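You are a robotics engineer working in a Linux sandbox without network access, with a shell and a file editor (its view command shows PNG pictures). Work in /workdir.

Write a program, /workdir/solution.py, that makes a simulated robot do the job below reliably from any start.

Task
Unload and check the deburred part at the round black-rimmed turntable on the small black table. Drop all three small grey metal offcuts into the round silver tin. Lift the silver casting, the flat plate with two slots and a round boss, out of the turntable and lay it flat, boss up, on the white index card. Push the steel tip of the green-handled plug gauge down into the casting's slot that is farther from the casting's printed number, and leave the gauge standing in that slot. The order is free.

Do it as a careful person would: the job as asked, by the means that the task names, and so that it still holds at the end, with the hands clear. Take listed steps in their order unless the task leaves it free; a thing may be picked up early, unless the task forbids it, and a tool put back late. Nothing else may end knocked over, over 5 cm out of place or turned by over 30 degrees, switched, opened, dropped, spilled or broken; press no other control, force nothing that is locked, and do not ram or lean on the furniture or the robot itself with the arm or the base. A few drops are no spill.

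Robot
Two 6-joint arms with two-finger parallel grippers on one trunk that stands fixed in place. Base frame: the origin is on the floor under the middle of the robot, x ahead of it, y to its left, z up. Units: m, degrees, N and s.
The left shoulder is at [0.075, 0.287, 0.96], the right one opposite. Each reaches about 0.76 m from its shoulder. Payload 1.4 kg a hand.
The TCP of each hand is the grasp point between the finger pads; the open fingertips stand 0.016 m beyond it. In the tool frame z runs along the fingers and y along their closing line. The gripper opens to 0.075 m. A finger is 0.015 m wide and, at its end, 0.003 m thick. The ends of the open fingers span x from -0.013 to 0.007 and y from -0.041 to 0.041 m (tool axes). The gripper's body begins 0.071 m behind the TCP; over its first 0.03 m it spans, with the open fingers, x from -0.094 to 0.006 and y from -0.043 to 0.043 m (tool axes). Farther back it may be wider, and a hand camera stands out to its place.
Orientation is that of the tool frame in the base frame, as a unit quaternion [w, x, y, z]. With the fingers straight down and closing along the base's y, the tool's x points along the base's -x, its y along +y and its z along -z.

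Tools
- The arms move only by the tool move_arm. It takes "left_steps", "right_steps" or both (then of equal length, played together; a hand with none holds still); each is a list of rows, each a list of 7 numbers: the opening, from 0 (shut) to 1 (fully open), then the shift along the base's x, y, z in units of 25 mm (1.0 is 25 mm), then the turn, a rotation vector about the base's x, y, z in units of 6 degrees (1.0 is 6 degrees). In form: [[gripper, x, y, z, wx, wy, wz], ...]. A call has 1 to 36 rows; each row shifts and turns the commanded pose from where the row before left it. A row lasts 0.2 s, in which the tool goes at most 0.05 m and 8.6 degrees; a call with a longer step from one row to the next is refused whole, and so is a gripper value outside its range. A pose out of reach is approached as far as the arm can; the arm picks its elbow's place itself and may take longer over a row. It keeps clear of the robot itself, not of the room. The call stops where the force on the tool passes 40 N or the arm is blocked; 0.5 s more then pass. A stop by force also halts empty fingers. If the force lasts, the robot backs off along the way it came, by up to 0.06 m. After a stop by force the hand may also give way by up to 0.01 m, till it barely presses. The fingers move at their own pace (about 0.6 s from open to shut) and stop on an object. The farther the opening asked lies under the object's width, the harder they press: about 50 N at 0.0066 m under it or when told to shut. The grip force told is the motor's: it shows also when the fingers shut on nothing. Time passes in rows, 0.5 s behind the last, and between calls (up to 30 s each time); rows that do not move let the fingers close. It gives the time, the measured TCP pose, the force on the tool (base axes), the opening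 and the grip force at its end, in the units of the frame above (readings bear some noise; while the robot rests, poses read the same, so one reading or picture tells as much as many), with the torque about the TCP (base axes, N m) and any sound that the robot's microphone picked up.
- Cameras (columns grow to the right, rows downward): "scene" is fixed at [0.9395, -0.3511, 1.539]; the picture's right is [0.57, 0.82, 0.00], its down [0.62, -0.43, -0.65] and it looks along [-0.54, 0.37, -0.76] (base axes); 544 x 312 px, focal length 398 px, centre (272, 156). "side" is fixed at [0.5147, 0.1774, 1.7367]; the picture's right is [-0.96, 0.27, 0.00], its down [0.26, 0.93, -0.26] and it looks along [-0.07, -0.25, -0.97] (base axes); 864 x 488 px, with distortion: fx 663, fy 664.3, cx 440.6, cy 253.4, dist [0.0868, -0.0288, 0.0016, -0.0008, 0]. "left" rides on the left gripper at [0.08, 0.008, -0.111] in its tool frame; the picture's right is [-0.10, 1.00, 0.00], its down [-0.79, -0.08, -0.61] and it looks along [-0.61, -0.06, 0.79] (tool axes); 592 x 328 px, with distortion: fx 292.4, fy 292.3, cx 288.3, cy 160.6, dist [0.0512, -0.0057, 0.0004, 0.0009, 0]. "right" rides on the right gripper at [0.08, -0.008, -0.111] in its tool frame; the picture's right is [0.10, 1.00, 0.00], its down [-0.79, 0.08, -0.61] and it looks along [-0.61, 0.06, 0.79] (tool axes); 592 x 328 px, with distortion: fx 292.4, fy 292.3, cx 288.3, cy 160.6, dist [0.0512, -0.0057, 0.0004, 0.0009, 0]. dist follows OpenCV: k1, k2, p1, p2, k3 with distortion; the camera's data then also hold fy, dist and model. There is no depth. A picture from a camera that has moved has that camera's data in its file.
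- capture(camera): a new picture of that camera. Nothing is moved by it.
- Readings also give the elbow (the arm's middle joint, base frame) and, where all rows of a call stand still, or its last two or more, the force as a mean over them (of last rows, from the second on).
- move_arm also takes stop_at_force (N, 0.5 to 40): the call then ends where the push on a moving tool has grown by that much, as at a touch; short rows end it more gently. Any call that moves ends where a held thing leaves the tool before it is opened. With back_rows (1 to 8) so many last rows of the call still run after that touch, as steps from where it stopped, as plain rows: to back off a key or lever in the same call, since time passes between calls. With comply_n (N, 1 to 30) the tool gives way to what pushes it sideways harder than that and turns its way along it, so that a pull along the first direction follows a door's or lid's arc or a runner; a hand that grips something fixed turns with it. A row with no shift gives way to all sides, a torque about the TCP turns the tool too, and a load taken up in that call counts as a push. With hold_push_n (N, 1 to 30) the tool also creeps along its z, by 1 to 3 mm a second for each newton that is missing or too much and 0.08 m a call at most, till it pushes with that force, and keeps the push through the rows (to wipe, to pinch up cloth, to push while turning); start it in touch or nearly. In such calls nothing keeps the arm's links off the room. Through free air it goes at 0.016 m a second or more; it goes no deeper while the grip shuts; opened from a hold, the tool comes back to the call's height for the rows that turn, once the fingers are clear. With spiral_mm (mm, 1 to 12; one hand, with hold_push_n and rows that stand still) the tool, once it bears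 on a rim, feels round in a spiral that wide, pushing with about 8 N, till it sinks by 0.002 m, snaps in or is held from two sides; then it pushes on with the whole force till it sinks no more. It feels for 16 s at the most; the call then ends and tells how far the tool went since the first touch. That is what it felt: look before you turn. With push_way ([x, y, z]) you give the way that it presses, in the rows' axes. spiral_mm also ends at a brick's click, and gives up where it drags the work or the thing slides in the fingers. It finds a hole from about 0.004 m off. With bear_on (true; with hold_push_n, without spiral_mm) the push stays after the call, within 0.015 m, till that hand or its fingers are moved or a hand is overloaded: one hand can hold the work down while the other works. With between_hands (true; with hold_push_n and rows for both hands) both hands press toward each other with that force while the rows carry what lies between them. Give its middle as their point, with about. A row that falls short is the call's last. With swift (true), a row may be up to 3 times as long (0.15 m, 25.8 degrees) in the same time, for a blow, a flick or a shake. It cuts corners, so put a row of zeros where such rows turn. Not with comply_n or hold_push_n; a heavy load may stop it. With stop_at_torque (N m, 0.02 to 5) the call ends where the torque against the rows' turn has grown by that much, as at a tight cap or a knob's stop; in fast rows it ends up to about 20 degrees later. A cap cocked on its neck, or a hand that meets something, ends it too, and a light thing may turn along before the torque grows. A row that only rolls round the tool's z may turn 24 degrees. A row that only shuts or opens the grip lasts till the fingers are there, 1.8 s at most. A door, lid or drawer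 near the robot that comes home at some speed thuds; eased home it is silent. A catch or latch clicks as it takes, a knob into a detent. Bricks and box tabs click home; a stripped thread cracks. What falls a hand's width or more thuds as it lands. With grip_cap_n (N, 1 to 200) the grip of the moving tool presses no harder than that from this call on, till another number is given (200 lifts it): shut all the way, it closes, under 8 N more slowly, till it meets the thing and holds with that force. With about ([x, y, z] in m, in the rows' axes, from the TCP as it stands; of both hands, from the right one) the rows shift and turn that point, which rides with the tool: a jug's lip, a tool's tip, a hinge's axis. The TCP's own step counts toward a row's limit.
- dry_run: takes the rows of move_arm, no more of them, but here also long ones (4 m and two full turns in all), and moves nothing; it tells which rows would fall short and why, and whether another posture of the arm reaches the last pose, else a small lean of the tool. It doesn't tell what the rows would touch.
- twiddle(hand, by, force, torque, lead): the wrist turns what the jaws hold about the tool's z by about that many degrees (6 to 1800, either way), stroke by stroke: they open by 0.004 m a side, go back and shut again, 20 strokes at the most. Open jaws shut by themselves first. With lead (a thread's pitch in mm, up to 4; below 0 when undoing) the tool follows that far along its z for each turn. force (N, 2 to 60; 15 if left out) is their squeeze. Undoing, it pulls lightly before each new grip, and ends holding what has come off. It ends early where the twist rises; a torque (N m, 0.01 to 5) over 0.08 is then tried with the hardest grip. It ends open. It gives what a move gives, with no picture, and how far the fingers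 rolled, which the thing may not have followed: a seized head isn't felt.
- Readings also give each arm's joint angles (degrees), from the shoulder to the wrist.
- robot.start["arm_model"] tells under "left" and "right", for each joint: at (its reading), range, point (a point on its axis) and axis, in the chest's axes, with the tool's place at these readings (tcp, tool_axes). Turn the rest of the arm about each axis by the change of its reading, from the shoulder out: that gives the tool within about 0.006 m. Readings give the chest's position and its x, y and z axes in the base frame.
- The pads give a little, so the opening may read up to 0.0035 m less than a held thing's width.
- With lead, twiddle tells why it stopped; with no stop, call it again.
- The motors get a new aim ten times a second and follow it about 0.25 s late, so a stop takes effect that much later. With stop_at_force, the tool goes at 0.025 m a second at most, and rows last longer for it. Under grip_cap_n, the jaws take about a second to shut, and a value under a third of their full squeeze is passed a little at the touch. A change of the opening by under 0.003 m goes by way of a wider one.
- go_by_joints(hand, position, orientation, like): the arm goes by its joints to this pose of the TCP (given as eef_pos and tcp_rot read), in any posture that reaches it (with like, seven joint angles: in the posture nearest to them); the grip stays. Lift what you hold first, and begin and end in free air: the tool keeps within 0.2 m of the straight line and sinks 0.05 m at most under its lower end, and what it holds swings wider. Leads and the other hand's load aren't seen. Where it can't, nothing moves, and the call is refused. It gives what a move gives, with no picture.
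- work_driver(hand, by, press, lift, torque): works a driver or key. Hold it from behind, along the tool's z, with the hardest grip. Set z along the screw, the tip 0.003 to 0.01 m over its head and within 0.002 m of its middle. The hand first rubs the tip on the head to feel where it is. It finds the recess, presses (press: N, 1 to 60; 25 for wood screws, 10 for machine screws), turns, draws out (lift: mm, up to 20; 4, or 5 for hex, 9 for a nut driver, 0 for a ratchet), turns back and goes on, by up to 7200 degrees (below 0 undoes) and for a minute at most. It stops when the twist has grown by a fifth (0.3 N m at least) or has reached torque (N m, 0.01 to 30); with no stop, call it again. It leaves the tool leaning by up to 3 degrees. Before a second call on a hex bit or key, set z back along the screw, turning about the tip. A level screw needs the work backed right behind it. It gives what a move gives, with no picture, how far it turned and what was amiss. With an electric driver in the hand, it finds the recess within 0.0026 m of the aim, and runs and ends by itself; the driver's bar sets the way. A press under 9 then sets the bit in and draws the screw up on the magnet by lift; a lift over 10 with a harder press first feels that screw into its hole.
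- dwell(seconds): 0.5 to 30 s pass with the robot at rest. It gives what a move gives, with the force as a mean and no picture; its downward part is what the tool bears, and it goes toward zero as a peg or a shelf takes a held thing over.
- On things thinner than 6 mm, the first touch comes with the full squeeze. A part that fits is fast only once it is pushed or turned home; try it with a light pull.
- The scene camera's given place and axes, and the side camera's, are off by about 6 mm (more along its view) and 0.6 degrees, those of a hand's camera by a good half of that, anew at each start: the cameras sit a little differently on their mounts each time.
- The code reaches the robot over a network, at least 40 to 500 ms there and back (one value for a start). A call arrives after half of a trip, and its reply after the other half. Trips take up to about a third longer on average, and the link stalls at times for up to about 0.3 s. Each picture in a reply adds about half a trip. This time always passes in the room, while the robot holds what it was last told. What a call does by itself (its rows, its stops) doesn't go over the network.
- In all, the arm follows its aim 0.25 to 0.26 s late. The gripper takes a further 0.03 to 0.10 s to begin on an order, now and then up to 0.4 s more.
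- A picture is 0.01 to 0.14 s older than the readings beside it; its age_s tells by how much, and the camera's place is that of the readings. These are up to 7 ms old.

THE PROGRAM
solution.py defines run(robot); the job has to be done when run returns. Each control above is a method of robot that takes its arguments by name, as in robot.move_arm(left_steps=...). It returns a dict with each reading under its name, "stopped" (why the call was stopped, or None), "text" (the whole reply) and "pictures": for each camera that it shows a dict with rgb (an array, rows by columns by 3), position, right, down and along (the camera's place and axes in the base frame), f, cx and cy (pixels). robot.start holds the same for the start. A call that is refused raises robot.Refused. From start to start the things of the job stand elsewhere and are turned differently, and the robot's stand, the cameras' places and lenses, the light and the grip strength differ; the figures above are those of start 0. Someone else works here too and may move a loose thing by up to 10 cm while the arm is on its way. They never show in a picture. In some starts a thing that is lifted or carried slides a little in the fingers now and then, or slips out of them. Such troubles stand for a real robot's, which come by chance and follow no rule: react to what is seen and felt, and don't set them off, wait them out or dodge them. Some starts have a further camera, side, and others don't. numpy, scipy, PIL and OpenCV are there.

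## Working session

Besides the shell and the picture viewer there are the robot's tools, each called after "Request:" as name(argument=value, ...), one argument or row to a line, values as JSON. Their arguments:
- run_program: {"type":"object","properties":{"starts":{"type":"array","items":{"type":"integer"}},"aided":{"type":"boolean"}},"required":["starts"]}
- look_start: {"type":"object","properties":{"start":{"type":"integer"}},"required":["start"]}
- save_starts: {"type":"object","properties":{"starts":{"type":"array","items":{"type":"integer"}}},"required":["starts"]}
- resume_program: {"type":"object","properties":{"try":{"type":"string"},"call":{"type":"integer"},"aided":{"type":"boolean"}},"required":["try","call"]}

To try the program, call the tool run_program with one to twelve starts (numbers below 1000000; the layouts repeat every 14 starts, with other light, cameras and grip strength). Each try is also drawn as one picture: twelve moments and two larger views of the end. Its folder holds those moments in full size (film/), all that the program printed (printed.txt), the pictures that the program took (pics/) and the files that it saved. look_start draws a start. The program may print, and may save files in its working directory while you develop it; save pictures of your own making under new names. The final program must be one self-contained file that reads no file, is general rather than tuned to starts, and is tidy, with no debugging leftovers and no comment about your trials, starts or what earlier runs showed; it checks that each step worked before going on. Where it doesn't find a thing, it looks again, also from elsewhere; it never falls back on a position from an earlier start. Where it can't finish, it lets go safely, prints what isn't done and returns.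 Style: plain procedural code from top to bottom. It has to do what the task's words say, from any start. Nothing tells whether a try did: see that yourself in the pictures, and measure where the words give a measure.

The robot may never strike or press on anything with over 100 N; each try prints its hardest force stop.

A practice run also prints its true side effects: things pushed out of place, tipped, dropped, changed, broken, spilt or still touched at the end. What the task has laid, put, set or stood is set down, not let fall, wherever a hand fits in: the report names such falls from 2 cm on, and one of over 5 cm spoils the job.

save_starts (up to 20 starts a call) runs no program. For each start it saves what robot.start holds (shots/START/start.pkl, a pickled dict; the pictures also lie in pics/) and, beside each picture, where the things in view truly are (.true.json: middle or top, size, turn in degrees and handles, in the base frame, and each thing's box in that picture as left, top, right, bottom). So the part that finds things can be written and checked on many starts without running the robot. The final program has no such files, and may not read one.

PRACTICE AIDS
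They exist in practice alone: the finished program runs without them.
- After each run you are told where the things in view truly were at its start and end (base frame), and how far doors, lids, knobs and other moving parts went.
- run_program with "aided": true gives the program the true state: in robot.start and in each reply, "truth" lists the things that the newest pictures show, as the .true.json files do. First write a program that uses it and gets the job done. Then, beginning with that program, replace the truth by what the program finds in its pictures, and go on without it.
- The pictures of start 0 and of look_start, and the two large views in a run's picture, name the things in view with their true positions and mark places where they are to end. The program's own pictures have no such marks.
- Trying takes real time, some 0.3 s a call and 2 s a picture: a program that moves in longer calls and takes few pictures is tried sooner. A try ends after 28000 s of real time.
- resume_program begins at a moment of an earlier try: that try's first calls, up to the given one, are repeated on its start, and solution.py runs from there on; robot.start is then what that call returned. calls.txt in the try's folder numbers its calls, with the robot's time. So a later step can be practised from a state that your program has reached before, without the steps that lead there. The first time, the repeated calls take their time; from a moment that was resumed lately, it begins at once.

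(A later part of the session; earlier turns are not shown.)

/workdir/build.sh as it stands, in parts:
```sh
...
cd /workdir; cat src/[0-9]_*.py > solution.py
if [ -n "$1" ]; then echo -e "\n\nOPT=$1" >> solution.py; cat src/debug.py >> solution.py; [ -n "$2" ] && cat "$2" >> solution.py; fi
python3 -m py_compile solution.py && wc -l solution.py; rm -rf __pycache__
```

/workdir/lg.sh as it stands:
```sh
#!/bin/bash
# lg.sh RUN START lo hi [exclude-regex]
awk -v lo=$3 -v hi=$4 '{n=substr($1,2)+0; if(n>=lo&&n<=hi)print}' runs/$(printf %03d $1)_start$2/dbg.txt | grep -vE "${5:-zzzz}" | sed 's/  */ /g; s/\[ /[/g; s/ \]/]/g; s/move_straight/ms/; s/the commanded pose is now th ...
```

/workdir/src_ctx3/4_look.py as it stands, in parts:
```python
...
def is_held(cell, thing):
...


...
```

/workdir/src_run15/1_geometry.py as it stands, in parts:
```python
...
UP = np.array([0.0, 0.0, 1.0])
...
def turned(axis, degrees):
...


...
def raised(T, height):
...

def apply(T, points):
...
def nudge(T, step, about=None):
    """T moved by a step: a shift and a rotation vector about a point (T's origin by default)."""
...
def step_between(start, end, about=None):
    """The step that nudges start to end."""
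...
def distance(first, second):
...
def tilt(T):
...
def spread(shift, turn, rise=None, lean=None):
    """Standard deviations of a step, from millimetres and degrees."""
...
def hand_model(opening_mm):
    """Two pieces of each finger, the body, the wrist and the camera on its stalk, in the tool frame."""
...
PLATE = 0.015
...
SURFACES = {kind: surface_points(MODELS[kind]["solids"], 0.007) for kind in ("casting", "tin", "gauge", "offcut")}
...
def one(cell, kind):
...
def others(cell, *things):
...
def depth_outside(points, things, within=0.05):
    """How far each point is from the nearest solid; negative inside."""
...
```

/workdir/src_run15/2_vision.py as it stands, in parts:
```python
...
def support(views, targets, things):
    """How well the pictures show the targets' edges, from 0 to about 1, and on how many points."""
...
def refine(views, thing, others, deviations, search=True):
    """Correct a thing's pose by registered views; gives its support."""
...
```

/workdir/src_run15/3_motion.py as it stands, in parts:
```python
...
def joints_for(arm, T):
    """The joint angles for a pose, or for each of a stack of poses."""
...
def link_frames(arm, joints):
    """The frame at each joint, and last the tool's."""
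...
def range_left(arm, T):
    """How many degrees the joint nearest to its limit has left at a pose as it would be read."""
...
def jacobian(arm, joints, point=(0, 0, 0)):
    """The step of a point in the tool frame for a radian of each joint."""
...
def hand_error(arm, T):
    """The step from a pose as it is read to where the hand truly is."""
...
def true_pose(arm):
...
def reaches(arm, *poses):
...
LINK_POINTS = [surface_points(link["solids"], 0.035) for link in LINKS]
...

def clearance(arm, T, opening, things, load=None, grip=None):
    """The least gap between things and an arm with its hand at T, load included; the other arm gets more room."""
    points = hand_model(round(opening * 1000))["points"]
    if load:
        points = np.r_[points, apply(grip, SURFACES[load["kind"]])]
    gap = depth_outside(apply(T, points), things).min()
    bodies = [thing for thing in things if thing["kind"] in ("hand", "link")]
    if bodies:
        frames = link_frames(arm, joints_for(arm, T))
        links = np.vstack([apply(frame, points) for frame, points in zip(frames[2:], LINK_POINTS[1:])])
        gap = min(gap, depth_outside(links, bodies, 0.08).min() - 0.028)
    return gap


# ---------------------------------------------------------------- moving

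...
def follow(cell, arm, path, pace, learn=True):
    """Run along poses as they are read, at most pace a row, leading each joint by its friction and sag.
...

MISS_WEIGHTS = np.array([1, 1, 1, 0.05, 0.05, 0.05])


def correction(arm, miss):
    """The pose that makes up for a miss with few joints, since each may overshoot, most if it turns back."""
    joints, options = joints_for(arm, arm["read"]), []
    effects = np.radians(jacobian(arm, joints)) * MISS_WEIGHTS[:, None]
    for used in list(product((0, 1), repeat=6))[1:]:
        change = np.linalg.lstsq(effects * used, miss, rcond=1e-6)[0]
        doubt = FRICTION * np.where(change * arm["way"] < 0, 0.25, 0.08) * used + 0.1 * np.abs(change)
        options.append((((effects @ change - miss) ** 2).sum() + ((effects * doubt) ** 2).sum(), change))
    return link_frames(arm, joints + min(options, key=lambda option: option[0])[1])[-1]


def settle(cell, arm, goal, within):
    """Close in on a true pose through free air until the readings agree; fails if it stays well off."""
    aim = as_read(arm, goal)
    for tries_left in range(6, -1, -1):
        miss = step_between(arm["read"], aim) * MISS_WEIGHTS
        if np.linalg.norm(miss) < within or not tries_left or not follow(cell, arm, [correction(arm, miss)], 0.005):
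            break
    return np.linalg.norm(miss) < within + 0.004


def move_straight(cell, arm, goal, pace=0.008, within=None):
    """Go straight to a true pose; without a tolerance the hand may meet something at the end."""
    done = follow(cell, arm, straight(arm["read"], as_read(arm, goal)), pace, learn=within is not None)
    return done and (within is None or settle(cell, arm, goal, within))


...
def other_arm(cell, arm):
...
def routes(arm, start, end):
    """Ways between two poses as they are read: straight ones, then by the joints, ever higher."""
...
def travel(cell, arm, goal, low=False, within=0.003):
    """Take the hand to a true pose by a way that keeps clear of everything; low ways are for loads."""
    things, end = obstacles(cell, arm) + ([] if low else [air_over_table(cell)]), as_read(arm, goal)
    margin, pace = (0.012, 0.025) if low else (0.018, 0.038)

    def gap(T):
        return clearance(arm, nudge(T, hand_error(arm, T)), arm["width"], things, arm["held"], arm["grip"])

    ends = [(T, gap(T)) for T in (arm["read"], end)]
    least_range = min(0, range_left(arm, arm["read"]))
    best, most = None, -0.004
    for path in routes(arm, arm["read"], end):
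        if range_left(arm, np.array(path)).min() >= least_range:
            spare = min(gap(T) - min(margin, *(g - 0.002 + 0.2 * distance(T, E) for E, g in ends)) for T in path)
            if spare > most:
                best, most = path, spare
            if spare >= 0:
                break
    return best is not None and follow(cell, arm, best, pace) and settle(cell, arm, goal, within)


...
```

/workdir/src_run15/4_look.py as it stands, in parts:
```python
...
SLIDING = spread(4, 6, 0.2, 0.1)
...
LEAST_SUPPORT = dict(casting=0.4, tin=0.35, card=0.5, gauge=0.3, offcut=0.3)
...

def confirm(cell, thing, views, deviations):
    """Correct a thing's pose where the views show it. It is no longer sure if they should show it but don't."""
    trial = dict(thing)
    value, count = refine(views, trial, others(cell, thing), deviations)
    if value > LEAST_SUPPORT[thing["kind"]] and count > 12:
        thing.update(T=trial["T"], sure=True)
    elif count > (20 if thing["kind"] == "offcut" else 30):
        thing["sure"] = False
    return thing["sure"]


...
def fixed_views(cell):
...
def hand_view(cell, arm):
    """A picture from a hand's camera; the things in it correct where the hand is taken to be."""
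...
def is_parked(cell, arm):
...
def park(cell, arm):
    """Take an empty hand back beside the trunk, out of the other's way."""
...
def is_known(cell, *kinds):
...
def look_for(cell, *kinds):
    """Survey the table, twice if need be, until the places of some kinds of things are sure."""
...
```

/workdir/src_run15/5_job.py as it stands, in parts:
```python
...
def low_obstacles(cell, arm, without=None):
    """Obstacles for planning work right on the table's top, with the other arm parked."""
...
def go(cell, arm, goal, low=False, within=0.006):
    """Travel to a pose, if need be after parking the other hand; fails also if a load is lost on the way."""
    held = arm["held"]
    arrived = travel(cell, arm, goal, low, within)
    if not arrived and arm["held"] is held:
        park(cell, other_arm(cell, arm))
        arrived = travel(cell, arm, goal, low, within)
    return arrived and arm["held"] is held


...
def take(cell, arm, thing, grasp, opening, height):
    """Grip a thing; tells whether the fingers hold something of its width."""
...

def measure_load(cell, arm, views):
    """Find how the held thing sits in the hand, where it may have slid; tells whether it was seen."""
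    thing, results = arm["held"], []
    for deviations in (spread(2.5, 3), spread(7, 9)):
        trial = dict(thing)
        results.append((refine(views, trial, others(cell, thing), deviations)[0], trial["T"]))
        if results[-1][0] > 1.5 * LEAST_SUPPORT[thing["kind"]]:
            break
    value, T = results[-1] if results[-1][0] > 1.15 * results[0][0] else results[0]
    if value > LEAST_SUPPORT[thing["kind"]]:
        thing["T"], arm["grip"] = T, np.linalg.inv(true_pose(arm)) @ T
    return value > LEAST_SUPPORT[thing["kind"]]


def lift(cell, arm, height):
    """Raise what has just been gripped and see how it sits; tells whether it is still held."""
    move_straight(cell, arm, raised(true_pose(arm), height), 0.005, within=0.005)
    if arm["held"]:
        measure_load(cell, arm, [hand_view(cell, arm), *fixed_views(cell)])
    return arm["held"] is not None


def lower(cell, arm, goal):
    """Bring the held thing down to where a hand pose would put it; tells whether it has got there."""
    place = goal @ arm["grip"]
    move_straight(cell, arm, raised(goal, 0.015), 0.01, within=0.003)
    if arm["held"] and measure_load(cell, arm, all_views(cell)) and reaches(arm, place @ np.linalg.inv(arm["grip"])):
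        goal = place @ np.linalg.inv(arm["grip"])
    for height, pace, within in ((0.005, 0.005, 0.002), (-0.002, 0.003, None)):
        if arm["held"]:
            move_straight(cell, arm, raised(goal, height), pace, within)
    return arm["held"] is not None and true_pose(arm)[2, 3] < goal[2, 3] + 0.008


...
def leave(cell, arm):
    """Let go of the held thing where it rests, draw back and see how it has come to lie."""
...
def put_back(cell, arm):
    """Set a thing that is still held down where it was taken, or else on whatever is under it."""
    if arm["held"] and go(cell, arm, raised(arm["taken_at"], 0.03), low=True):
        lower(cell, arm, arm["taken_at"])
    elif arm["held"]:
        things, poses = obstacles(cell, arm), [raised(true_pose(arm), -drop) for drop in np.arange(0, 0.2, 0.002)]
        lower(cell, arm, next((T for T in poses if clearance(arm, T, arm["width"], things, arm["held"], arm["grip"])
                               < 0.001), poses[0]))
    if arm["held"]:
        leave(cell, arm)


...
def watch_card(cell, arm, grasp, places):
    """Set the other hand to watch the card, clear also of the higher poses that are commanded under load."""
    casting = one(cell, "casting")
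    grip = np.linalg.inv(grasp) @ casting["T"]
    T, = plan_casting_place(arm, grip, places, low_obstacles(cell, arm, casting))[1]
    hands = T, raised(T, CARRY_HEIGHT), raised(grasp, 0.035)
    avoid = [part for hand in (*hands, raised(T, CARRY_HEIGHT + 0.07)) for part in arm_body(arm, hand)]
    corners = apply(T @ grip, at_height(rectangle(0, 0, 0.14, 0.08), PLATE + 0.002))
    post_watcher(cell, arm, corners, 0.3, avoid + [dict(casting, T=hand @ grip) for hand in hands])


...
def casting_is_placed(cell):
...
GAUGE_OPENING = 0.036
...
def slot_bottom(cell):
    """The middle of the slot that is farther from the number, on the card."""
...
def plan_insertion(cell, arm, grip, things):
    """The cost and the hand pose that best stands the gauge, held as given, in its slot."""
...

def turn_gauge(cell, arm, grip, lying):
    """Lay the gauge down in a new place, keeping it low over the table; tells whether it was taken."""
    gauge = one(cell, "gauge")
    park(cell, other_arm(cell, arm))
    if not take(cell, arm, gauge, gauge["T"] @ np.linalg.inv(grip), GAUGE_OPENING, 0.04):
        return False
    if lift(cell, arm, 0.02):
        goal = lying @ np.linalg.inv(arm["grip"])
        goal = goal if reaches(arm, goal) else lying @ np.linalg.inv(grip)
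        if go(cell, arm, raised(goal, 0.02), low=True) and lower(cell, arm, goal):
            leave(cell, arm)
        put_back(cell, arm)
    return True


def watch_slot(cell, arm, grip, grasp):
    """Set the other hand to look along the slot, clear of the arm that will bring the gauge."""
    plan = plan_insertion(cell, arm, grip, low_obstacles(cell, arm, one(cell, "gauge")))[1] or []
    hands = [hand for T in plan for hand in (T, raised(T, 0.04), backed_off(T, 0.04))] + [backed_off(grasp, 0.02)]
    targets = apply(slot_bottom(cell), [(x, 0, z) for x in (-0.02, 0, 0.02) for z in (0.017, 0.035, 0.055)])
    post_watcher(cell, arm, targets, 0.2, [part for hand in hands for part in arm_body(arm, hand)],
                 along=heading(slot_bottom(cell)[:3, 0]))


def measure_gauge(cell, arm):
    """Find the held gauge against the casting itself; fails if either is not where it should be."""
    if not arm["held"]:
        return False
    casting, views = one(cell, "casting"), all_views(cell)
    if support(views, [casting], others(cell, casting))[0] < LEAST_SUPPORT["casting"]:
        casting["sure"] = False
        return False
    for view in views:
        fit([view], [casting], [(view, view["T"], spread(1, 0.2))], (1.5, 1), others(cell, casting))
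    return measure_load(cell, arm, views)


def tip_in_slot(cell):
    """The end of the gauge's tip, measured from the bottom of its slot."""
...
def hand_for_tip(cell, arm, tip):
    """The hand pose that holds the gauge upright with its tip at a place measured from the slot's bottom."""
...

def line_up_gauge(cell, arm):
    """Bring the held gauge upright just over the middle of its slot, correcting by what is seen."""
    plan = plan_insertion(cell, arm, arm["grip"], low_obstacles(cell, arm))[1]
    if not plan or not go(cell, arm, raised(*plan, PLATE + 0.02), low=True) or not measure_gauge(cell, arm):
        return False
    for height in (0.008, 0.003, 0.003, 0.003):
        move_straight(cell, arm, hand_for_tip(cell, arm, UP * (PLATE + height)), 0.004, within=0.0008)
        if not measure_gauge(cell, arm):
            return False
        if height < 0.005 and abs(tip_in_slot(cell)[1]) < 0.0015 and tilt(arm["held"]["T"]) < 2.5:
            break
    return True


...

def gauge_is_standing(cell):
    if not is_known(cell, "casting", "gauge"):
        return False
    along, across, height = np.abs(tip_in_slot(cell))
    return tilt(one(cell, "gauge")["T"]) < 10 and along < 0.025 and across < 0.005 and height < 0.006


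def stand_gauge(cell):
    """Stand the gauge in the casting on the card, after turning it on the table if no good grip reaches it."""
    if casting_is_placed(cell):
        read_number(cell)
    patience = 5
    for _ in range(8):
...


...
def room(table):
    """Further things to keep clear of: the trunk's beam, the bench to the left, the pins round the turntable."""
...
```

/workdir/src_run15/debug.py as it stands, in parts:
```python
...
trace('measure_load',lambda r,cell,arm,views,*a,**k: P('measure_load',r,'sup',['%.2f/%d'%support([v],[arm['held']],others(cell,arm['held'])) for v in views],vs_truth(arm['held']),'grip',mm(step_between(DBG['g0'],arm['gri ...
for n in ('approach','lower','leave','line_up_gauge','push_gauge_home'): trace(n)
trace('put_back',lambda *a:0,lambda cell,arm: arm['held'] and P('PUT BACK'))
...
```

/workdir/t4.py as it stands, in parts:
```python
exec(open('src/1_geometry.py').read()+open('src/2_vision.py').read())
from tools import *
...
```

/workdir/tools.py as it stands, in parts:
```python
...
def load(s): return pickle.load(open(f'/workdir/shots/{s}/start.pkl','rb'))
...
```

Request:
resume_program(
  try="015_start5",
  call=89,
)

```text
start 5: the program ran to its end; ended at 236 s after 10 calls; force stops 0; side effects: casting done is still touched; picture: runs/016_start5/film.png
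truly, at the start (base frame, m): sprue offcut middle [0.509, -0.156, 0.744], turned -135.0 degrees; offcut tin middle [0.499, 0.018, 0.765], turned -135.0 degrees; sprue offcut middle [0.603, -0.178, 0.744], turned -116.0 degrees; sprue offcut middle [0.514, 0.126, 0.744], turned -150.0 degrees; finished casting middle [0.654, 0.1, 0.819], turned -135.0 degrees; index card middle [0.585, -0.055, 0.741], turned -117.0 degrees; plug gauge middle [0.523, -0.216, 0.747], turned -85.0 degrees; deburred slot top [0.659, 0.133, 0.797], turned -135.0 degrees
truly, at the end (base frame, m): sprue offcut middle [0.516, 0.035, 0.748], turned -140.0 degrees; offcut tin middle [0.499, 0.018, 0.765], turned -135.0 degrees; sprue offcut middle [0.608, -0.227, 0.744], turned -106.0 degrees; sprue offcut middle [0.493, 0.017, 0.748], turned 171.0 degrees; finished casting middle [0.575, -0.069, 0.766], turned -102.0 degrees; index card middle [0.586, -0.055, 0.741], turned -117.0 degrees; plug gauge middle [0.523, -0.216, 0.747], turned -85.0 degrees; deburred slot top [0.56, -0.041, 0.742], turned -102.0 degrees; black turntable middle [0.656, 0.101, 0.763], turned to 0.0 degrees (shut 0.0, open 360.0)
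truly, parts that move: black turntable turns from 0 (shut) to 360 (open) degrees: -0 at the start, -0 to -0 on the way, 0 at the end
start None [0.5687, -0.1391, 0.8236] [46.1, 71.7, 0.0, 41.3, 17.1, 118.2, 24.7] [-5.2, 5.4, -5.5] 0.0394
0 None [0.5664, -0.1342, 0.8149] [45.9, 71.8, 0.0, 42.4, 17.3, 118.1, 25.1] [6.4, -7.0, -6.9] 0.0394
1 None [0.565, -0.1332, 0.8125] [45.9, 71.8, 0.0, 42.6, 17.7, 118.0, 25.5] [-4.9, 4.3, -5.6] 0.0394
2 None [0.5646, -0.1338, 0.8115] [45.8, 71.9, 0.0, 42.5, 17.8, 117.4, 25.5] [-0.9, 1.2, -4.6] 0.0394
3 None [0.5651, -0.1332, 0.8116] [45.8, 71.8, 0.0, 42.6, 17.8, 117.4, 25.6] [0.5, -1.1, -5.9] 0.0394
4 None [0.5641, -0.1335, 0.8111] [45.8, 71.8, 0.0, 42.6, 18.0, 117.5, 25.7] [-7.5, 8.3, -4.9] 0.0394
back None [0.5666, -0.1365, 0.8143] [46.0, 71.8, 0.0, 42.8, 16.3, 118.0, 25.1] [8.6, -10.7, -7.6] 0.0392
fwd None [0.5634, -0.1334, 0.8099] [45.9, 71.8, 0.0, 42.9, 17.7, 117.4, 25.5] [-5.2, 6.0, -6.3] 0.0395
back None [0.5663, -0.1355, 0.8154] [46.0, 71.7, 0.0, 42.5, 17.0, 117.8, 25.0] [4.0, -4.5, -7.5] 0.0395
fwd None [0.564, -0.1325, 0.8105] [45.8, 71.8, 0.0, 42.7, 18.0, 117.7, 25.6] [-6.4, 6.1, -5.2] 0.0395
back stopped in row 5 (left hand): the arm was blocked; the commanded pose is now the measured one [0.5602, -0.1326, 0.802] [45.9, 72.2, 0.0, 43.4, 17.8, 117.0, 25.1] [-1.3, -0.2, 0.2] 0.0395
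```

```bash
cd /workdir && W=175 ./lg.sh 15 13 79 175 'view|ink|confirm (tin|card)|  \. |plan_watch|ms (left|right) True' | head -70
```

```text
[79] ms left True n 3 to [656. 37. 859.] miss [-0.1 -0.3 -2.3] [-0.4 0.5 0.] F [-1. 0.7 -9.5] w 39.7
[82] measure_load True sup ['0.80/336', '0.72/118', '0.84/59'] err[-1. -0.6 -1.3] yaw -135/-135.0 tilt 2.6/3 grip [0.9 -0.1 -0.7] [0.4 1.9 0.5] w 39.7
[82] >> set_down_casting
[82] plan_casting_place 0.2s [3.447, ['[604. -155. 777.] az -15 lean 71 side -1']]
[83] !! stopped in row 9 (left hand): the held thing left the tool; 
[84] travel left False n 2 to [604. -155. 852.] miss [36.8 61.8 87.5] [-3.5 -10.7 -11.5] F [1.9 -1.6 -1.2] w 0.1
[84] >> survey
[85] travel left True n 1 to [270. 203. 980.] miss [-0.6 1. 12.] [0.1 -1. -0.3] F [0.3 -1.2 -0.1] w 0.1
[86] travel right True n 1 to [601. -264. 847.] miss [-2.1 -0.4 -3.1] [0.1 0. -0.2] F [-7.4 -0.6 0.2] w 74.9
[88] travel right True n 1 to [539. -150. 859.] miss [1.3 -0. 1.] [-0.2 -0.1 -0.3] F [6.5 1.4 1.1] w 74.9
[90] travel right True n 1 to [651. -98. 828.] miss [-1. 0.5 -0.6] [0.1 0.1 0.5] F [5.5 2. 1.4] w 74.9
[92] travel right True n 1 to [270. -420. 980.] miss [-1.5 0.8 -3.9] [0.3 0.3 -0.1] F [-2. 1.8 -2.6] w 74.9
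[93] travel left True n 1 to [506. 34. 854.] miss [3.4 -1.9 6.6] [-0.6 -1.2 0.1] F [-5.4 4.5 0.3] w 0.1
[96] travel left True n 1 to [606. 155. 848.] miss [-2.5 1.8 -5.2] [0.4 1.1 0.6] F [4.6 -2.5 -0.1] w 74.8
[99] MISSING casting -0.02/781 err[14. 43.4 25.7] yaw -135/-128.0 tilt 2.6/7
[99] find_again casting True err[0.2 -0.9 -0.8] yaw -129/-128.0 tilt 6.9/7
[99] confirm gauge 0.64/113 err[-0.6 0.1 -0.] yaw -38/-85.0 tilt 90.0/90
[99] survey
[99] plan_casting_grasp 0.4s ['left', '[648. -12. 831.] az -39 lean 63 side 0']
[99] plan_casting_place 0.1s [3.482, ['[604. -154. 777.] az -15 lean 70 side 0']]
[100] travel left True n 1 to [270. 203. 980.] miss [-2.8 -0.3 2.2] [-0.1 -0.2 -0.3] F [2.1 0.2 0.9] w 74.8
[101] travel right True n 1 to [588. -291. 858.] miss [0.8 -1.1 3.7] [-0.5 -0.2 -0.3] F [-8.3 1.5 -1.1] w 74.9
[103] travel left True n 2 to [629. 3. 871.] miss [1.5 -1.4 -2.2] [-0.1 1.2 -0.6] F [-6.2 2.8 1.] w 74.8
[107] confirm casting 0.91/323 err[0.4 -0.7 -0.6] yaw -129/-128.0 tilt 6.8/7
[108] ms left True n 1 to [638. -4. 851.] miss [0.8 0.3 0.3] [0.2 0.1 -0.2] F [-8.2 4. 2.] w 60.1
[109] confirm casting 0.84/231 err[0.2 -1.3 -0.6] yaw -130/-128.0 tilt 6.9/7
[110] ms left True n 1 to [647. -12. 831.] miss [-1.1 -0.5 0.4] [-0.3 0.1 -0.3] F [-9.2 5.1 2.5] w 60.1
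[110] approach -> True
[111] take casting True w 39.5 err[0.2 -1.3 -0.6] yaw -130/-129.0 tilt 6.9/7 F [-6.7 3.3 0.1]
[114] ms left True n 3 to [645. -12. 862.] miss [0.4 0.9 1.4] [-0. -0.1 0.2] F [7.1 -2.3 -6.4] w 39.5
[117] measure_load True sup ['0.74/342', '0.74/115', '0.76/31'] err[-0.5 -0. -1.9] yaw -129/-129.0 tilt 7.6/8 grip [0.5 -0.5 0.4] [-0.4 0.2 -0.3] w 39.5
[117] >> set_down_casting
[117] plan_casting_place 0.2s [3.48, ['[603. -155. 778.] az -16 lean 71 side -0']]
[118] travel left True n 1 to [603. -155. 853.] miss [-0.8 2.6 -3.6] [1. 0.3 0.1] F [-6.6 7. -6.] w 39.5
[122] measure_load True sup ['0.84/340', '0.71/101', '0.64/95', '0.91/59'] err[-0.2 -1.3 -0.4] yaw -104/-105.0 tilt 1.2/1 grip [-0. 0. 0.1] [-0.6 0.1 -0.2] w 39.5
[122] plan_casting_place 0.1s [3.479, ['[603. -154. 778.] az -16 lean 71 side 0']]
[125] ms left True n 3 to [603. -154. 793.] miss [0.3 -0.1 -0.8] [0.2 0.4 0.1] F [0.9 -2.3 -7.3] w 39.5
[129] measure_load True sup ['0.79/341', '0.70/108', '0.58/92', '0.85/64'] err[-0.2 -0.9 -0.8] yaw -106/-105.0 tilt 0.4/0 grip [-0.2 -0.4 1.3] [0.6 -0.2 -0.] w 39.5
[131] ms left True n 2 to [602. -154. 783.] miss [-0.4 -0.1 0.1] [-0. 0.2 -0.5] F [-10.2 10.6 -3.5] w 39.5
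[132] ms left True n 1 to [602. -154. 776.] miss [0.8 -2.2 5.1] [-0.3 -0.5 0.2] F [2.9 -3.7 -7.] w 39.5
[132] lower -> True
[135] ms left True n 1 to [573. -148. 819.] miss [-0. -0.3 1.4] [-0. -0.3 0.1] F [6.1 -4.7 -2.9] w 60.8
[139] confirm casting 0.79/553 err[0.1 -1.4 1.2] yaw -104/-104.0 tilt 0.2/0
[139] leave -> None
[139] plan_casting_grasp 0.3s ['right', '[604. -156. 778.] az -14 lean 45 side 0']
[139] plan_casting_place 0.0s [0.41, ['[651. -162. 777.] az 15 lean 45 side -0']]
[140] travel right True n 1 to [270. -420. 980.] miss [-3.2 2. -4.7] [0.6 0.4 0.1] F [2.1 -1.2 1.1] w 74.9
[141] travel left True n 1 to [549. -2. 847.] miss [3.6 -2.3 9.] [-1.1 -1. 0.3] F [-0.5 0.3 -2.4] w 60.8
[143] travel right True n 1 to [588. -152. 818.] miss [1.5 -0.9 1.4] [0.1 -0.7 -0.8] F [-2.7 -0.8 2.2] w 74.9
[147] confirm casting 0.85/294 err[-0.2 -1.3 1.2] yaw -104/-104.0 tilt 0.2/0
[148] ms right True n 1 to [596. -154. 798.] miss [-1.5 1. -0.1] [-0.2 0.1 0.2] F [-4.5 -1.6 1.9] w 59.9
[149] confirm casting 0.88/425 err[0.2 -2.2 1.1] yaw -104/-104.0 tilt 0.2/0
[150] ms right True n 1 to [604. -156. 778.] miss [0.9 -0.3 0.] [-0.1 -0.1 0.2] F [-6. -1.5 1.9] w 59.9
[150] approach -> True
[151] take casting True w 39.8 err[0.2 -2.2 1.1] yaw -104/-104.0 tilt 0.2/0 F [-4.5 -1.7 0.7]
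[154] ms right True n 3 to [604. -157. 811.] miss [1.3 0. 2.6] [0.1 -0.5 -0.1] F [4.1 1.5 -6.2] w 39.8
[157] measure_load True sup ['0.87/462', '0.57/93', '0.85/55'] err[-1.3 -1.4 0.4] yaw -105/-105.0 tilt 0.1/0 grip [0. 0.9 -0.4] [0.5 -0.1 0.2] w 39.8
[157] >> set_down_casting
[157] plan_casting_place 0.1s [0.41, ['[653. -162. 777.] az 16 lean 45 side 0']]
[158] travel right True n 1 to [653. -162. 852.] miss [-0.7 0.7 0.8] [0.3 0.4 -0.1] F [4.1 0.9 -7.3] w 39.8
[162] measure_load True sup ['0.64/160', '0.88/462', '0.72/108', '0.89/120'] err[0.4 -1. 0.9] yaw -75/-75.0 tilt 0.6/0 grip [0.1 0.6 -0.1] [0.4 0.1 -0.] w 39.8
[162] plan_casting_place 0.0s [0.41, ['[654. -163. 777.] az 16 lean 45 side 1']]
[163] ms right True n 1 to [654. -163. 792.] miss [0. -0. -0.4] [0.2 0.3 0.] F [-1.8 -0.3 -6.1] w 39.8
[167] measure_load True sup ['0.59/152', '0.86/466', '0.66/99', '0.94/93'] err[-0.3 -1.6 1.2] yaw -75/-75.0 tilt 0.3/0 grip [-0.3 -0.5 0.4] [-0.6 -0.1 -0.2] w 39.8
[168] ms right True n 1 to [653. -162. 782.] miss [0.2 0.1 1.7] [-0. -0.2 0.1] F [-5.2 -1.5 -4.6] w 39.8
[169] ms right True n 1 to [653. -162. 775.] miss [1.2 0. 3.3] [0.2 -0.4 -0.2] F [-4.7 -1. -6.3] w 39.8
[169] lower -> True
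[172] ms right True n 1 to [638. -167. 818.] miss [2.5 -0.1 0.9] [0.2 -0.7 -0.1] F [9.4 1.6 -2.7] w 60.7
```

```bash
cd /workdir && python3 - <<'E'
import re
def sub(f,a,b):
    s=open(f).read(); assert s.count(a)==1,(f,a,s.count(a)); open(f,'w').write(s.replace(a,b))
M='src/3_motion.py'; L='src/4_look.py'; J='src/5_job.py'
s=open(M).read()
a=s[s.index('def clearance('):s.index('# ---------------------------------------------------------------- moving')]
sub(M,a,'''def gaps_to(things, arm, T, opening, load=None):
    """The gap between each thing and an arm with its hand at T, load included; the other arm gets more room."""
    points = hand_model(round(opening * 1000))["points"]
    if load:
        points = np.r_[points, apply(arm["grip"], SURFACES[load["kind"]])]
    points, frames = apply(T, points), link_frames(arm, joints_for(arm, T))
    links = np.vstack([apply(frame, surface) for frame, surface in zip(frames[2:], LINK_POINTS[1:])])
    gaps = np.array([depth_outside(points, [thing]).min() for thing in things])
    for k, thing in enumerate(things):
        if thing["kind"] in ("hand", "link"):
            gaps[k] = min(gaps[k], depth_outside(links, [thing], 0.08).min() - 0.028)
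    return gaps


def clearance(arm, T, opening, things, load=None):
    return gaps_to(things, arm, T, opening, load).min()


''')
sub(M,'MISS_WEIGHTS = np.array([1, 1, 1, 0.05, 0.05, 0.05])','MISS_WEIGHTS = np.diag([1, 1, 1, 0.05, 0.05, 0.05])')
sub(M,'def correction(arm, miss):','def correction(arm, miss, weights):')
sub(M,'np.radians(jacobian(arm, joints)) * MISS_WEIGHTS[:, None]','weights @ np.radians(jacobian(arm, joints))')
sub(M,'def settle(cell, arm, goal, within):','def settle(cell, arm, goal, within, weights=MISS_WEIGHTS):')
sub(M,'''        miss = step_between(arm["read"], aim) * MISS_WEIGHTS
        if np.linalg.norm(miss) < within or not tries_left or not follow(cell, arm, [correction(arm, miss)], 0.005):
            break
''','''        miss = weights @ step_between(arm["read"], aim)
        if np.linalg.norm(miss) < within or not tries_left:
            break
        if not follow(cell, arm, [correction(arm, miss, weights)], 0.005):
            return False
''')
sub(M,'def move_straight(cell, arm, goal, pace=0.008, within=None):','def move_straight(cell, arm, goal, pace=0.008, within=None, weights=MISS_WEIGHTS):')
sub(M,'settle(cell, arm, goal, within))','settle(cell, arm, goal, within, weights))')
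s=open(M).read()
a=s[s.index('    def gap(T):'):s.index('            if spare > most:')]
sub(M,a,'''    def gaps(T):
        return gaps_to(things, arm, nudge(T, hand_error(arm, T)), arm["width"], arm["held"])

    # Near its ends a way may be as close to a thing as they are, but it may end inside nothing except air.
    floor = [-np.inf if thing["kind"] == "air" else 0.002 for thing in things]
    ends = [(arm["read"], gaps(arm["read"])), (end, np.maximum(gaps(end), floor))]

    def spare_room(T):
        return (gaps(T) - np.min([g - 0.002 + 0.2 * distance(T, E) for E, g in ends], 0).clip(max=margin)).min()

    least_range = min(0, range_left(arm, arm["read"]))
    best, most = None, -0.004
    for path in routes(arm, arm["read"], end):
        if range_left(arm, np.array(path)).min() >= least_range:
            spare = min(map(spare_room, path))
''')
sub(L,'''def confirm(cell, thing, views, deviations):
    """Correct a thing's pose where the views show it. It is no longer sure if they should show it but don't."""
    trial = dict(thing)
''','''def is_covered(cell, thing):
    """Whether a thing is the card, with the casting lying on it."""
    return thing["kind"] == "card" and is_known(cell, "casting") and distance(thing["T"], one(cell, "casting")["T"]) < 0.04


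def confirm(cell, thing, views, deviations):
    """Correct a thing's pose where the views show it. It is no longer sure if they should show it but don't."""
    if is_covered(cell, thing):
        return thing["sure"]
    trial = dict(thing)
''')
sub(J,'''    """Travel to a pose, if need be after parking the other hand; fails also if a load is lost on the way."""
    held = arm["held"]
    arrived = travel(cell, arm, goal, low, within)
    if not arrived and arm["held"] is held:
        park(cell, other_arm(cell, arm))
        arrived = travel(cell, arm, goal, low, within)
    return arrived and arm["held"] is held
''','''    """Travel to a pose, at last after parking the other hand; fails also if a load is lost on the way."""
    held = arm["held"]
    for attempt in range(4):
        if attempt == 2:
            park(cell, other_arm(cell, arm))
        arrived = travel(cell, arm, goal, low, within)
        if arrived or arm["held"] is not held:
            break
    return arrived and arm["held"] is held
''')
s=open(J).read()
a=s[s.index('def measure_load('):s.index('def lower(')]
sub(J,a,'''def measure_load(cell, arm, views):
    """Find how the held thing sits in the hand, where it may have slid or pivoted; tells whether it was seen."""
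    thing, rest, results = arm["held"], others(cell, arm["held"]), []
    least, hand = LEAST_SUPPORT[thing["kind"]], true_pose(arm)
    for pivot, deviations in [(0, spread(2.5, 3)), *product((0, -20, 20, -40, 40), [spread(7, 9)])]:
        trial = dict(thing, T=hand @ turned("y", pivot) @ arm["grip"])
        value = refine(views, trial, rest, deviations)[0]
        worst = min([value] + [v for v, count in (support([view], [trial], rest) for view in views) if count > 9])
        results.append((value + worst - 0.15 * bool(results), value, trial["T"]))
        if value > 1.5 * least and worst > 0.25:
            break
    _, value, T = max(results, key=lambda result: result[0])
    if value > least:
        thing["T"], arm["grip"] = T, np.linalg.inv(hand) @ T
    return value > least


def lift(cell, arm, height):
    """Raise what has just been gripped and see how it sits; tells whether it is still held."""
    goal = raised(true_pose(arm), height)
    for _ in range(3):
        if not arm["held"] or move_straight(cell, arm, goal, 0.005, within=0.008):
            break
    if arm["held"]:
        measure_load(cell, arm, [hand_view(cell, arm), *fixed_views(cell)])
    return arm["held"] is not None


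''')
sub(J,'''        lower(cell, arm, next((T for T in poses if clearance(arm, T, arm["width"], things, arm["held"], arm["grip"])
                               < 0.001), poses[0]))
''','''        touching = (T for T in poses if clearance(arm, T, arm["width"], things, arm["held"]) < 0.001)
        lower(cell, arm, next(touching, poses[0]))
''')
s=open(J).read()
a=s[s.index('def turn_gauge('):s.index('def watch_slot(')]
sub(J,a,'''def turn_gauge(cell, arm, grip, lying):
    """Lay the gauge down in a new place, keeping it low over the table; tells whether that worked."""
    gauge = one(cell, "gauge")
    park(cell, other_arm(cell, arm))
    if take(cell, arm, gauge, gauge["T"] @ np.linalg.inv(grip), GAUGE_OPENING, 0.04) and lift(cell, arm, 0.02):
        goal = lying @ np.linalg.inv(arm["grip"])
        goal = goal if reaches(arm, goal) else lying @ np.linalg.inv(grip)
        if go(cell, arm, raised(goal, 0.02), low=True) and lower(cell, arm, goal):
            leave(cell, arm)
            return True
        put_back(cell, arm)
    return False


''')
sub(J,'''    if support(views, [casting], others(cell, casting))[0] < LEAST_SUPPORT["casting"]:
        casting["sure"] = False
        return False
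''','''    if not confirm(cell, casting, views, SLIDING):
        return False
''')
s=open(J).read()
a=s[s.index('def line_up_gauge('):s.index('def stand_gauge(')]
sub(J,a,'''def tip_weights(cell, arm):
    """What counts in a miss of the hand: mainly how far it takes the tip across the slot."""
    to_tip = np.eye(6)
    to_tip[:3, 3:] = np.cross(np.eye(3), arm["held"]["T"][:3, 3] - true_pose(arm)[:3, 3]).T
    return block_diag(np.diag([0.2, 1, 0.4]) @ slot_bottom(cell)[:3, :3].T, 0.02 * np.eye(3)) @ to_tip


def gauge_is_standing(cell, most_tilt=10, most_off=0.005):
    if not is_known(cell, "casting") or not (is_known(cell, "gauge") or is_held(cell, one(cell, "gauge"))):
        return False
    along, across, height = np.abs(tip_in_slot(cell))
    return tilt(one(cell, "gauge")["T"]) < most_tilt and along < 0.025 and max(across, height) < most_off


def bring_gauge(cell, arm):
    """Hold the gauge upright over its slot, with the other hand watching."""
    plan = plan_insertion(cell, arm, arm["grip"], low_obstacles(cell, arm))[1]
    if not plan or not go(cell, arm, raised(*plan, PLATE + 0.02), low=True):
        return False
    if is_parked(cell, other_arm(cell, arm)):
        watch_slot(cell, arm, arm["grip"], true_pose(arm))
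    return measure_gauge(cell, arm)


def line_up_gauge(cell, arm, across):
    """Bring the tip just over the slot, so far across its middle, correcting by what is seen."""
    for height in (0.008, 0.003, 0.003, 0.003):
        goal = hand_for_tip(cell, arm, (0, across, PLATE + height))
        move_straight(cell, arm, goal, 0.004, 0.0007, tip_weights(cell, arm))
        if not measure_gauge(cell, arm):
            return False
        if height < 0.005 and abs(tip_in_slot(cell)[1] - across) < 0.001 and tilt(arm["held"]["T"]) < 2.5:
            break
    return True


def find_slot(cell, arm):
    """Try the tip in the slot, lined up anew each time and farther to either side, till it sinks in."""
    for across in (0, 0, 0.001, -0.001, 0.002, -0.002):
        if not line_up_gauge(cell, arm, across):
            return False
        move_straight(cell, arm, hand_for_tip(cell, arm, (0, across, PLATE - 0.007)), 0.001)
        if not measure_gauge(cell, arm):
            return False
        if tip_in_slot(cell)[2] < PLATE - 0.003:
            return True
    return False


def push_gauge_home(cell, arm):
    """Push the tip down the slot and ease off; tells whether the gauge then stands upright on the bottom."""
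    for depth in (0.004, -0.003, -0.001, -0.006, -0.001, -0.001):
        move_straight(cell, arm, hand_for_tip(cell, arm, tip_in_slot(cell) * [1, 1, 0] + UP * depth), 0.002)
        if not measure_gauge(cell, arm) or tip_in_slot(cell)[2] > PLATE - 0.003:
            return False
        if depth == -0.001 and gauge_is_standing(cell, 3, 0.003):
            return True
    return False


def insert_gauge(cell, arm, grip):
    """Take the gauge in a standing grip and leave it in its slot, or else where it was."""
    gauge = one(cell, "gauge")
    grasp = gauge["T"] @ np.linalg.inv(grip)
    watch_slot(cell, arm, grip, grasp)
    if not take(cell, arm, gauge, grasp, GAUGE_OPENING, 0.04) or not lift(cell, arm, 0.03):
        return
    for _ in range(3):
        if bring_gauge(cell, arm) and find_slot(cell, arm) and push_gauge_home(cell, arm):
            leave(cell, arm)
        if arm["held"]:
            move_straight(cell, arm, raised(true_pose(arm), max(PLATE + 0.02 - tip_in_slot(cell)[2], 0)), 0.004)
        if not (arm["held"] and look_for(cell, "casting") and casting_is_placed(cell)):
            break
        watch_slot(cell, arm, arm["grip"], true_pose(arm))
    put_back(cell, arm)


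''')
sub('src/debug.py',"for n in ('approach','lower','leave','line_up_gauge','push_gauge_home')","for n in ('approach','lower','leave','bring_gauge','line_up_gauge','find_slot','push_gauge_home')")
E
grep -n "clearance(" src/*.py | cut -c1-150; awk 'length>120{print FILENAME": "FNR}' src/[0-9]*.py; grep -n "is_held" src/[0-9]*.py | cut -c1-160
```

```text
src/3_motion.py:136:def clearance(arm, T, opening, things, load=None):
src/4_look.py:247:        narrow = tightness(clearance(arm, T, FULL_OPENING, things + [air_over_table(cell)]), 0.015, 0.03)
src/5_job.py:26:        narrow = max(narrow, tightness(clearance(arm, backed_off(T, rise), opening, things), 0.002, 0.008))
src/5_job.py:138:        touching = (T for T in poses if clearance(arm, T, arm["width"], things, arm["held"]) < 0.001)
src/5_job.py:187:        return tightness(clearance(arm, T, arm["width"] + 0.012, things), 0.004, 0.012)
src/5_job.py:287:        return tightness(clearance(arm, T, CASTING_OPENING, things), 0.004, 0.012)
src/5_job.py:430:        return tightness(clearance(arm, T, GAUGE_OPENING, things), 0.005, 0.015)
src/4_look.py: 126
src/1_geometry.py:277:def is_held(cell, thing):
src/4_look.py:113:    cell["things"], found = others(cell, *[thing for thing in all_of(cell, "offcut") if not is_held(cell, thing)]), []
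src/4_look.py:275:        if not thing or not (is_held(cell, thing) or confirm(cell, thing, views, freedom(thing))):
src/5_job.py:552:    if not is_known(cell, "casting") or not (is_known(cell, "gauge") or is_held(cell, one(cell, "gauge"))):
```

```bash
cd /workdir && cat > sub.py <<'E'
def sub(f,a,b):
    s=open(f).read(); assert s.count(a)==1,(f,a,s.count(a)); open(f,'w').write(s.replace(a,b))
def between(f,a,b):
    s=open(f).read(); i=s.index(a); return s[i:s.index(b,i)]
G='src/1_geometry.py'; V='src/2_vision.py'; M='src/3_motion.py'; L='src/4_look.py'; J='src/5_job.py'
E
python3 - <<'E'
from sub import *
sub(L,'''    return thing["kind"] == "card" and is_known(cell, "casting") and distance(thing["T"], one(cell, "casting")["T"]) < 0.04
''','''    casting = one(cell, "casting")
    return thing["kind"] == "card" and is_known(cell, "casting") and distance(thing["T"], casting["T"]) < 0.04
''')
sub(J,between(J,'def gauge_is_standing(','def bring_gauge('),'''def is_seated(cell, most_tilt, most_off):
    along, across, height = np.abs(tip_in_slot(cell))
    return tilt(one(cell, "gauge")["T"]) < most_tilt and along < 0.025 and max(across, height) < most_off


''')
sub(J,'gauge_is_standing(cell, 3, 0.003)','is_seated(cell, 3, 0.003)')
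sub(J,'def stand_gauge(cell):','''def gauge_is_standing(cell):
    return is_known(cell, "casting", "gauge") and is_seated(cell, 10, 0.006)


def stand_gauge(cell):''')
E
./build.sh "dict(verbose=1,noside=0)" && python3 fake.py 0 60 2>&1 | tail -5; cat fake.py | head -40
```

```text
2051 solution.py
Still running in the background as job /tmp/bash_jobs.1000/e34c4fc59f04 (pid 4823).
```

```bash
cd /workdir && kill -- -$(cat /tmp/bash_jobs.1000/e34c4fc59f04/pid); cat fake.py | head -40; tail -5 dbg.txt | cut -c1-200; wc -l dbg.txt
```

```text
"""smoke test: a fake robot that follows commands perfectly and shows the start pictures"""
import sys,os,pickle,numpy as np
os.makedirs('/tmp/fk',exist_ok=True); os.chdir('/tmp/fk')
g={}; exec(open('/workdir/solution.py').read(),g)
from scipy.spatial.transform import Rotation
class R:
    class Refused(Exception): pass
    def __init__(s,n):
        s.start=pickle.load(open(f'/workdir/shots/{n}/start.pkl','rb')); s.st={k:v for k,v in s.start.items() if k!='pictures'}; s.n=0
    def rep(s): return dict(s.st,stopped=None,text='')
    def dwell(s,seconds): return s.rep()
    def capture(s,camera): return dict(pictures={camera:s.start['pictures'][camera]})
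    def move_arm(s,**k):
        s.n+=1
        if s.n>int(sys.argv[2]): raise SystemExit
        for a,rows in k.items():
            side=a.split('_')[0]
            for r in rows:
                assert np.linalg.norm(r[1:4])*.025<.05 and np.linalg.norm(r[4:])*6<8.6,r
                s.st[side+'_eef_pos']=list(np.array(s.st[side+'_eef_pos'])+np.array(r[1:4])*.025)
                w,x,y,z=s.st[side+'_tcp_rot']; x,y,z,w=(Rotation.from_rotvec(np.radians(np.array(r[4:])*6))*Rotation.from_quat([x,y,z,w])).as_quat(); s.st[side+'_tcp_rot']=[w,x,y,z]
                s.st[side+'_gripper_width']=r[0]*.075
        return s.rep()
g['run'](R(int(sys.argv[1])))tail: cannot open 'dbg.txt' for reading: No such file or directory
wc: dbg.txt: No such file or directory
```

```bash
cd /workdir && tail -8 /tmp/fk/dbg.txt | cut -c1-200; wc -l /tmp/fk/dbg.txt; grep -c Error /tmp/fk/dbg.txt; grep -E "plan_.* [0-9]{2,}\.[0-9]s" /tmp/fk/dbg.txt | cut -c1-100 | head
```

```text
[116]    travel right True n 1 to [ 270. -420.  980.] miss [ 0.1 -1.   0.2] [-0.1 -0.  -0.1] F [-0.3  0.4  1. ] w 75.0
[116]    plan_watch 0.1s ['[469.  20. 857.] az -35 lean 16 side 0']
[117]    travel left True n 1 to [469.  20. 857.] miss [ 1.5 -1.5 -1. ] [-0.1  0.  -0.2] F [-0.7 -0.4  0.6] w 75.0
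[118]    view left e [-5.6  3.8 -5.4] [0.9 1.4 0. ] d [0. 0. 0.] [0. 0. 0.] NOT REGISTERED tab 0.09/476 cas 0.01/156 tin 0.11/158 car -0.04/19 gau 0.12/31
[118]    plan_watch 2.6s ['[577. 122. 864.] az -20 lean 32 side 0']
[119]    travel left True n 1 to [577. 122. 864.] miss [-0.8  1.9 -1.5] [-0.   0.3  0.3] F [-0.7 -0.4  0.6] w 75.0
[120]    view left e [-6.4  2.2 -7.6] [0.6 1.7 0. ] d [0. 0. 0.] [0. 0. 0.] NOT REGISTERED tab 0.02/380 cas 0.13/279 tin 0.00/46 car 0.00/33
[122]    MISSING casting 0.30/989 
292 /tmp/fk/dbg.txt
0
```

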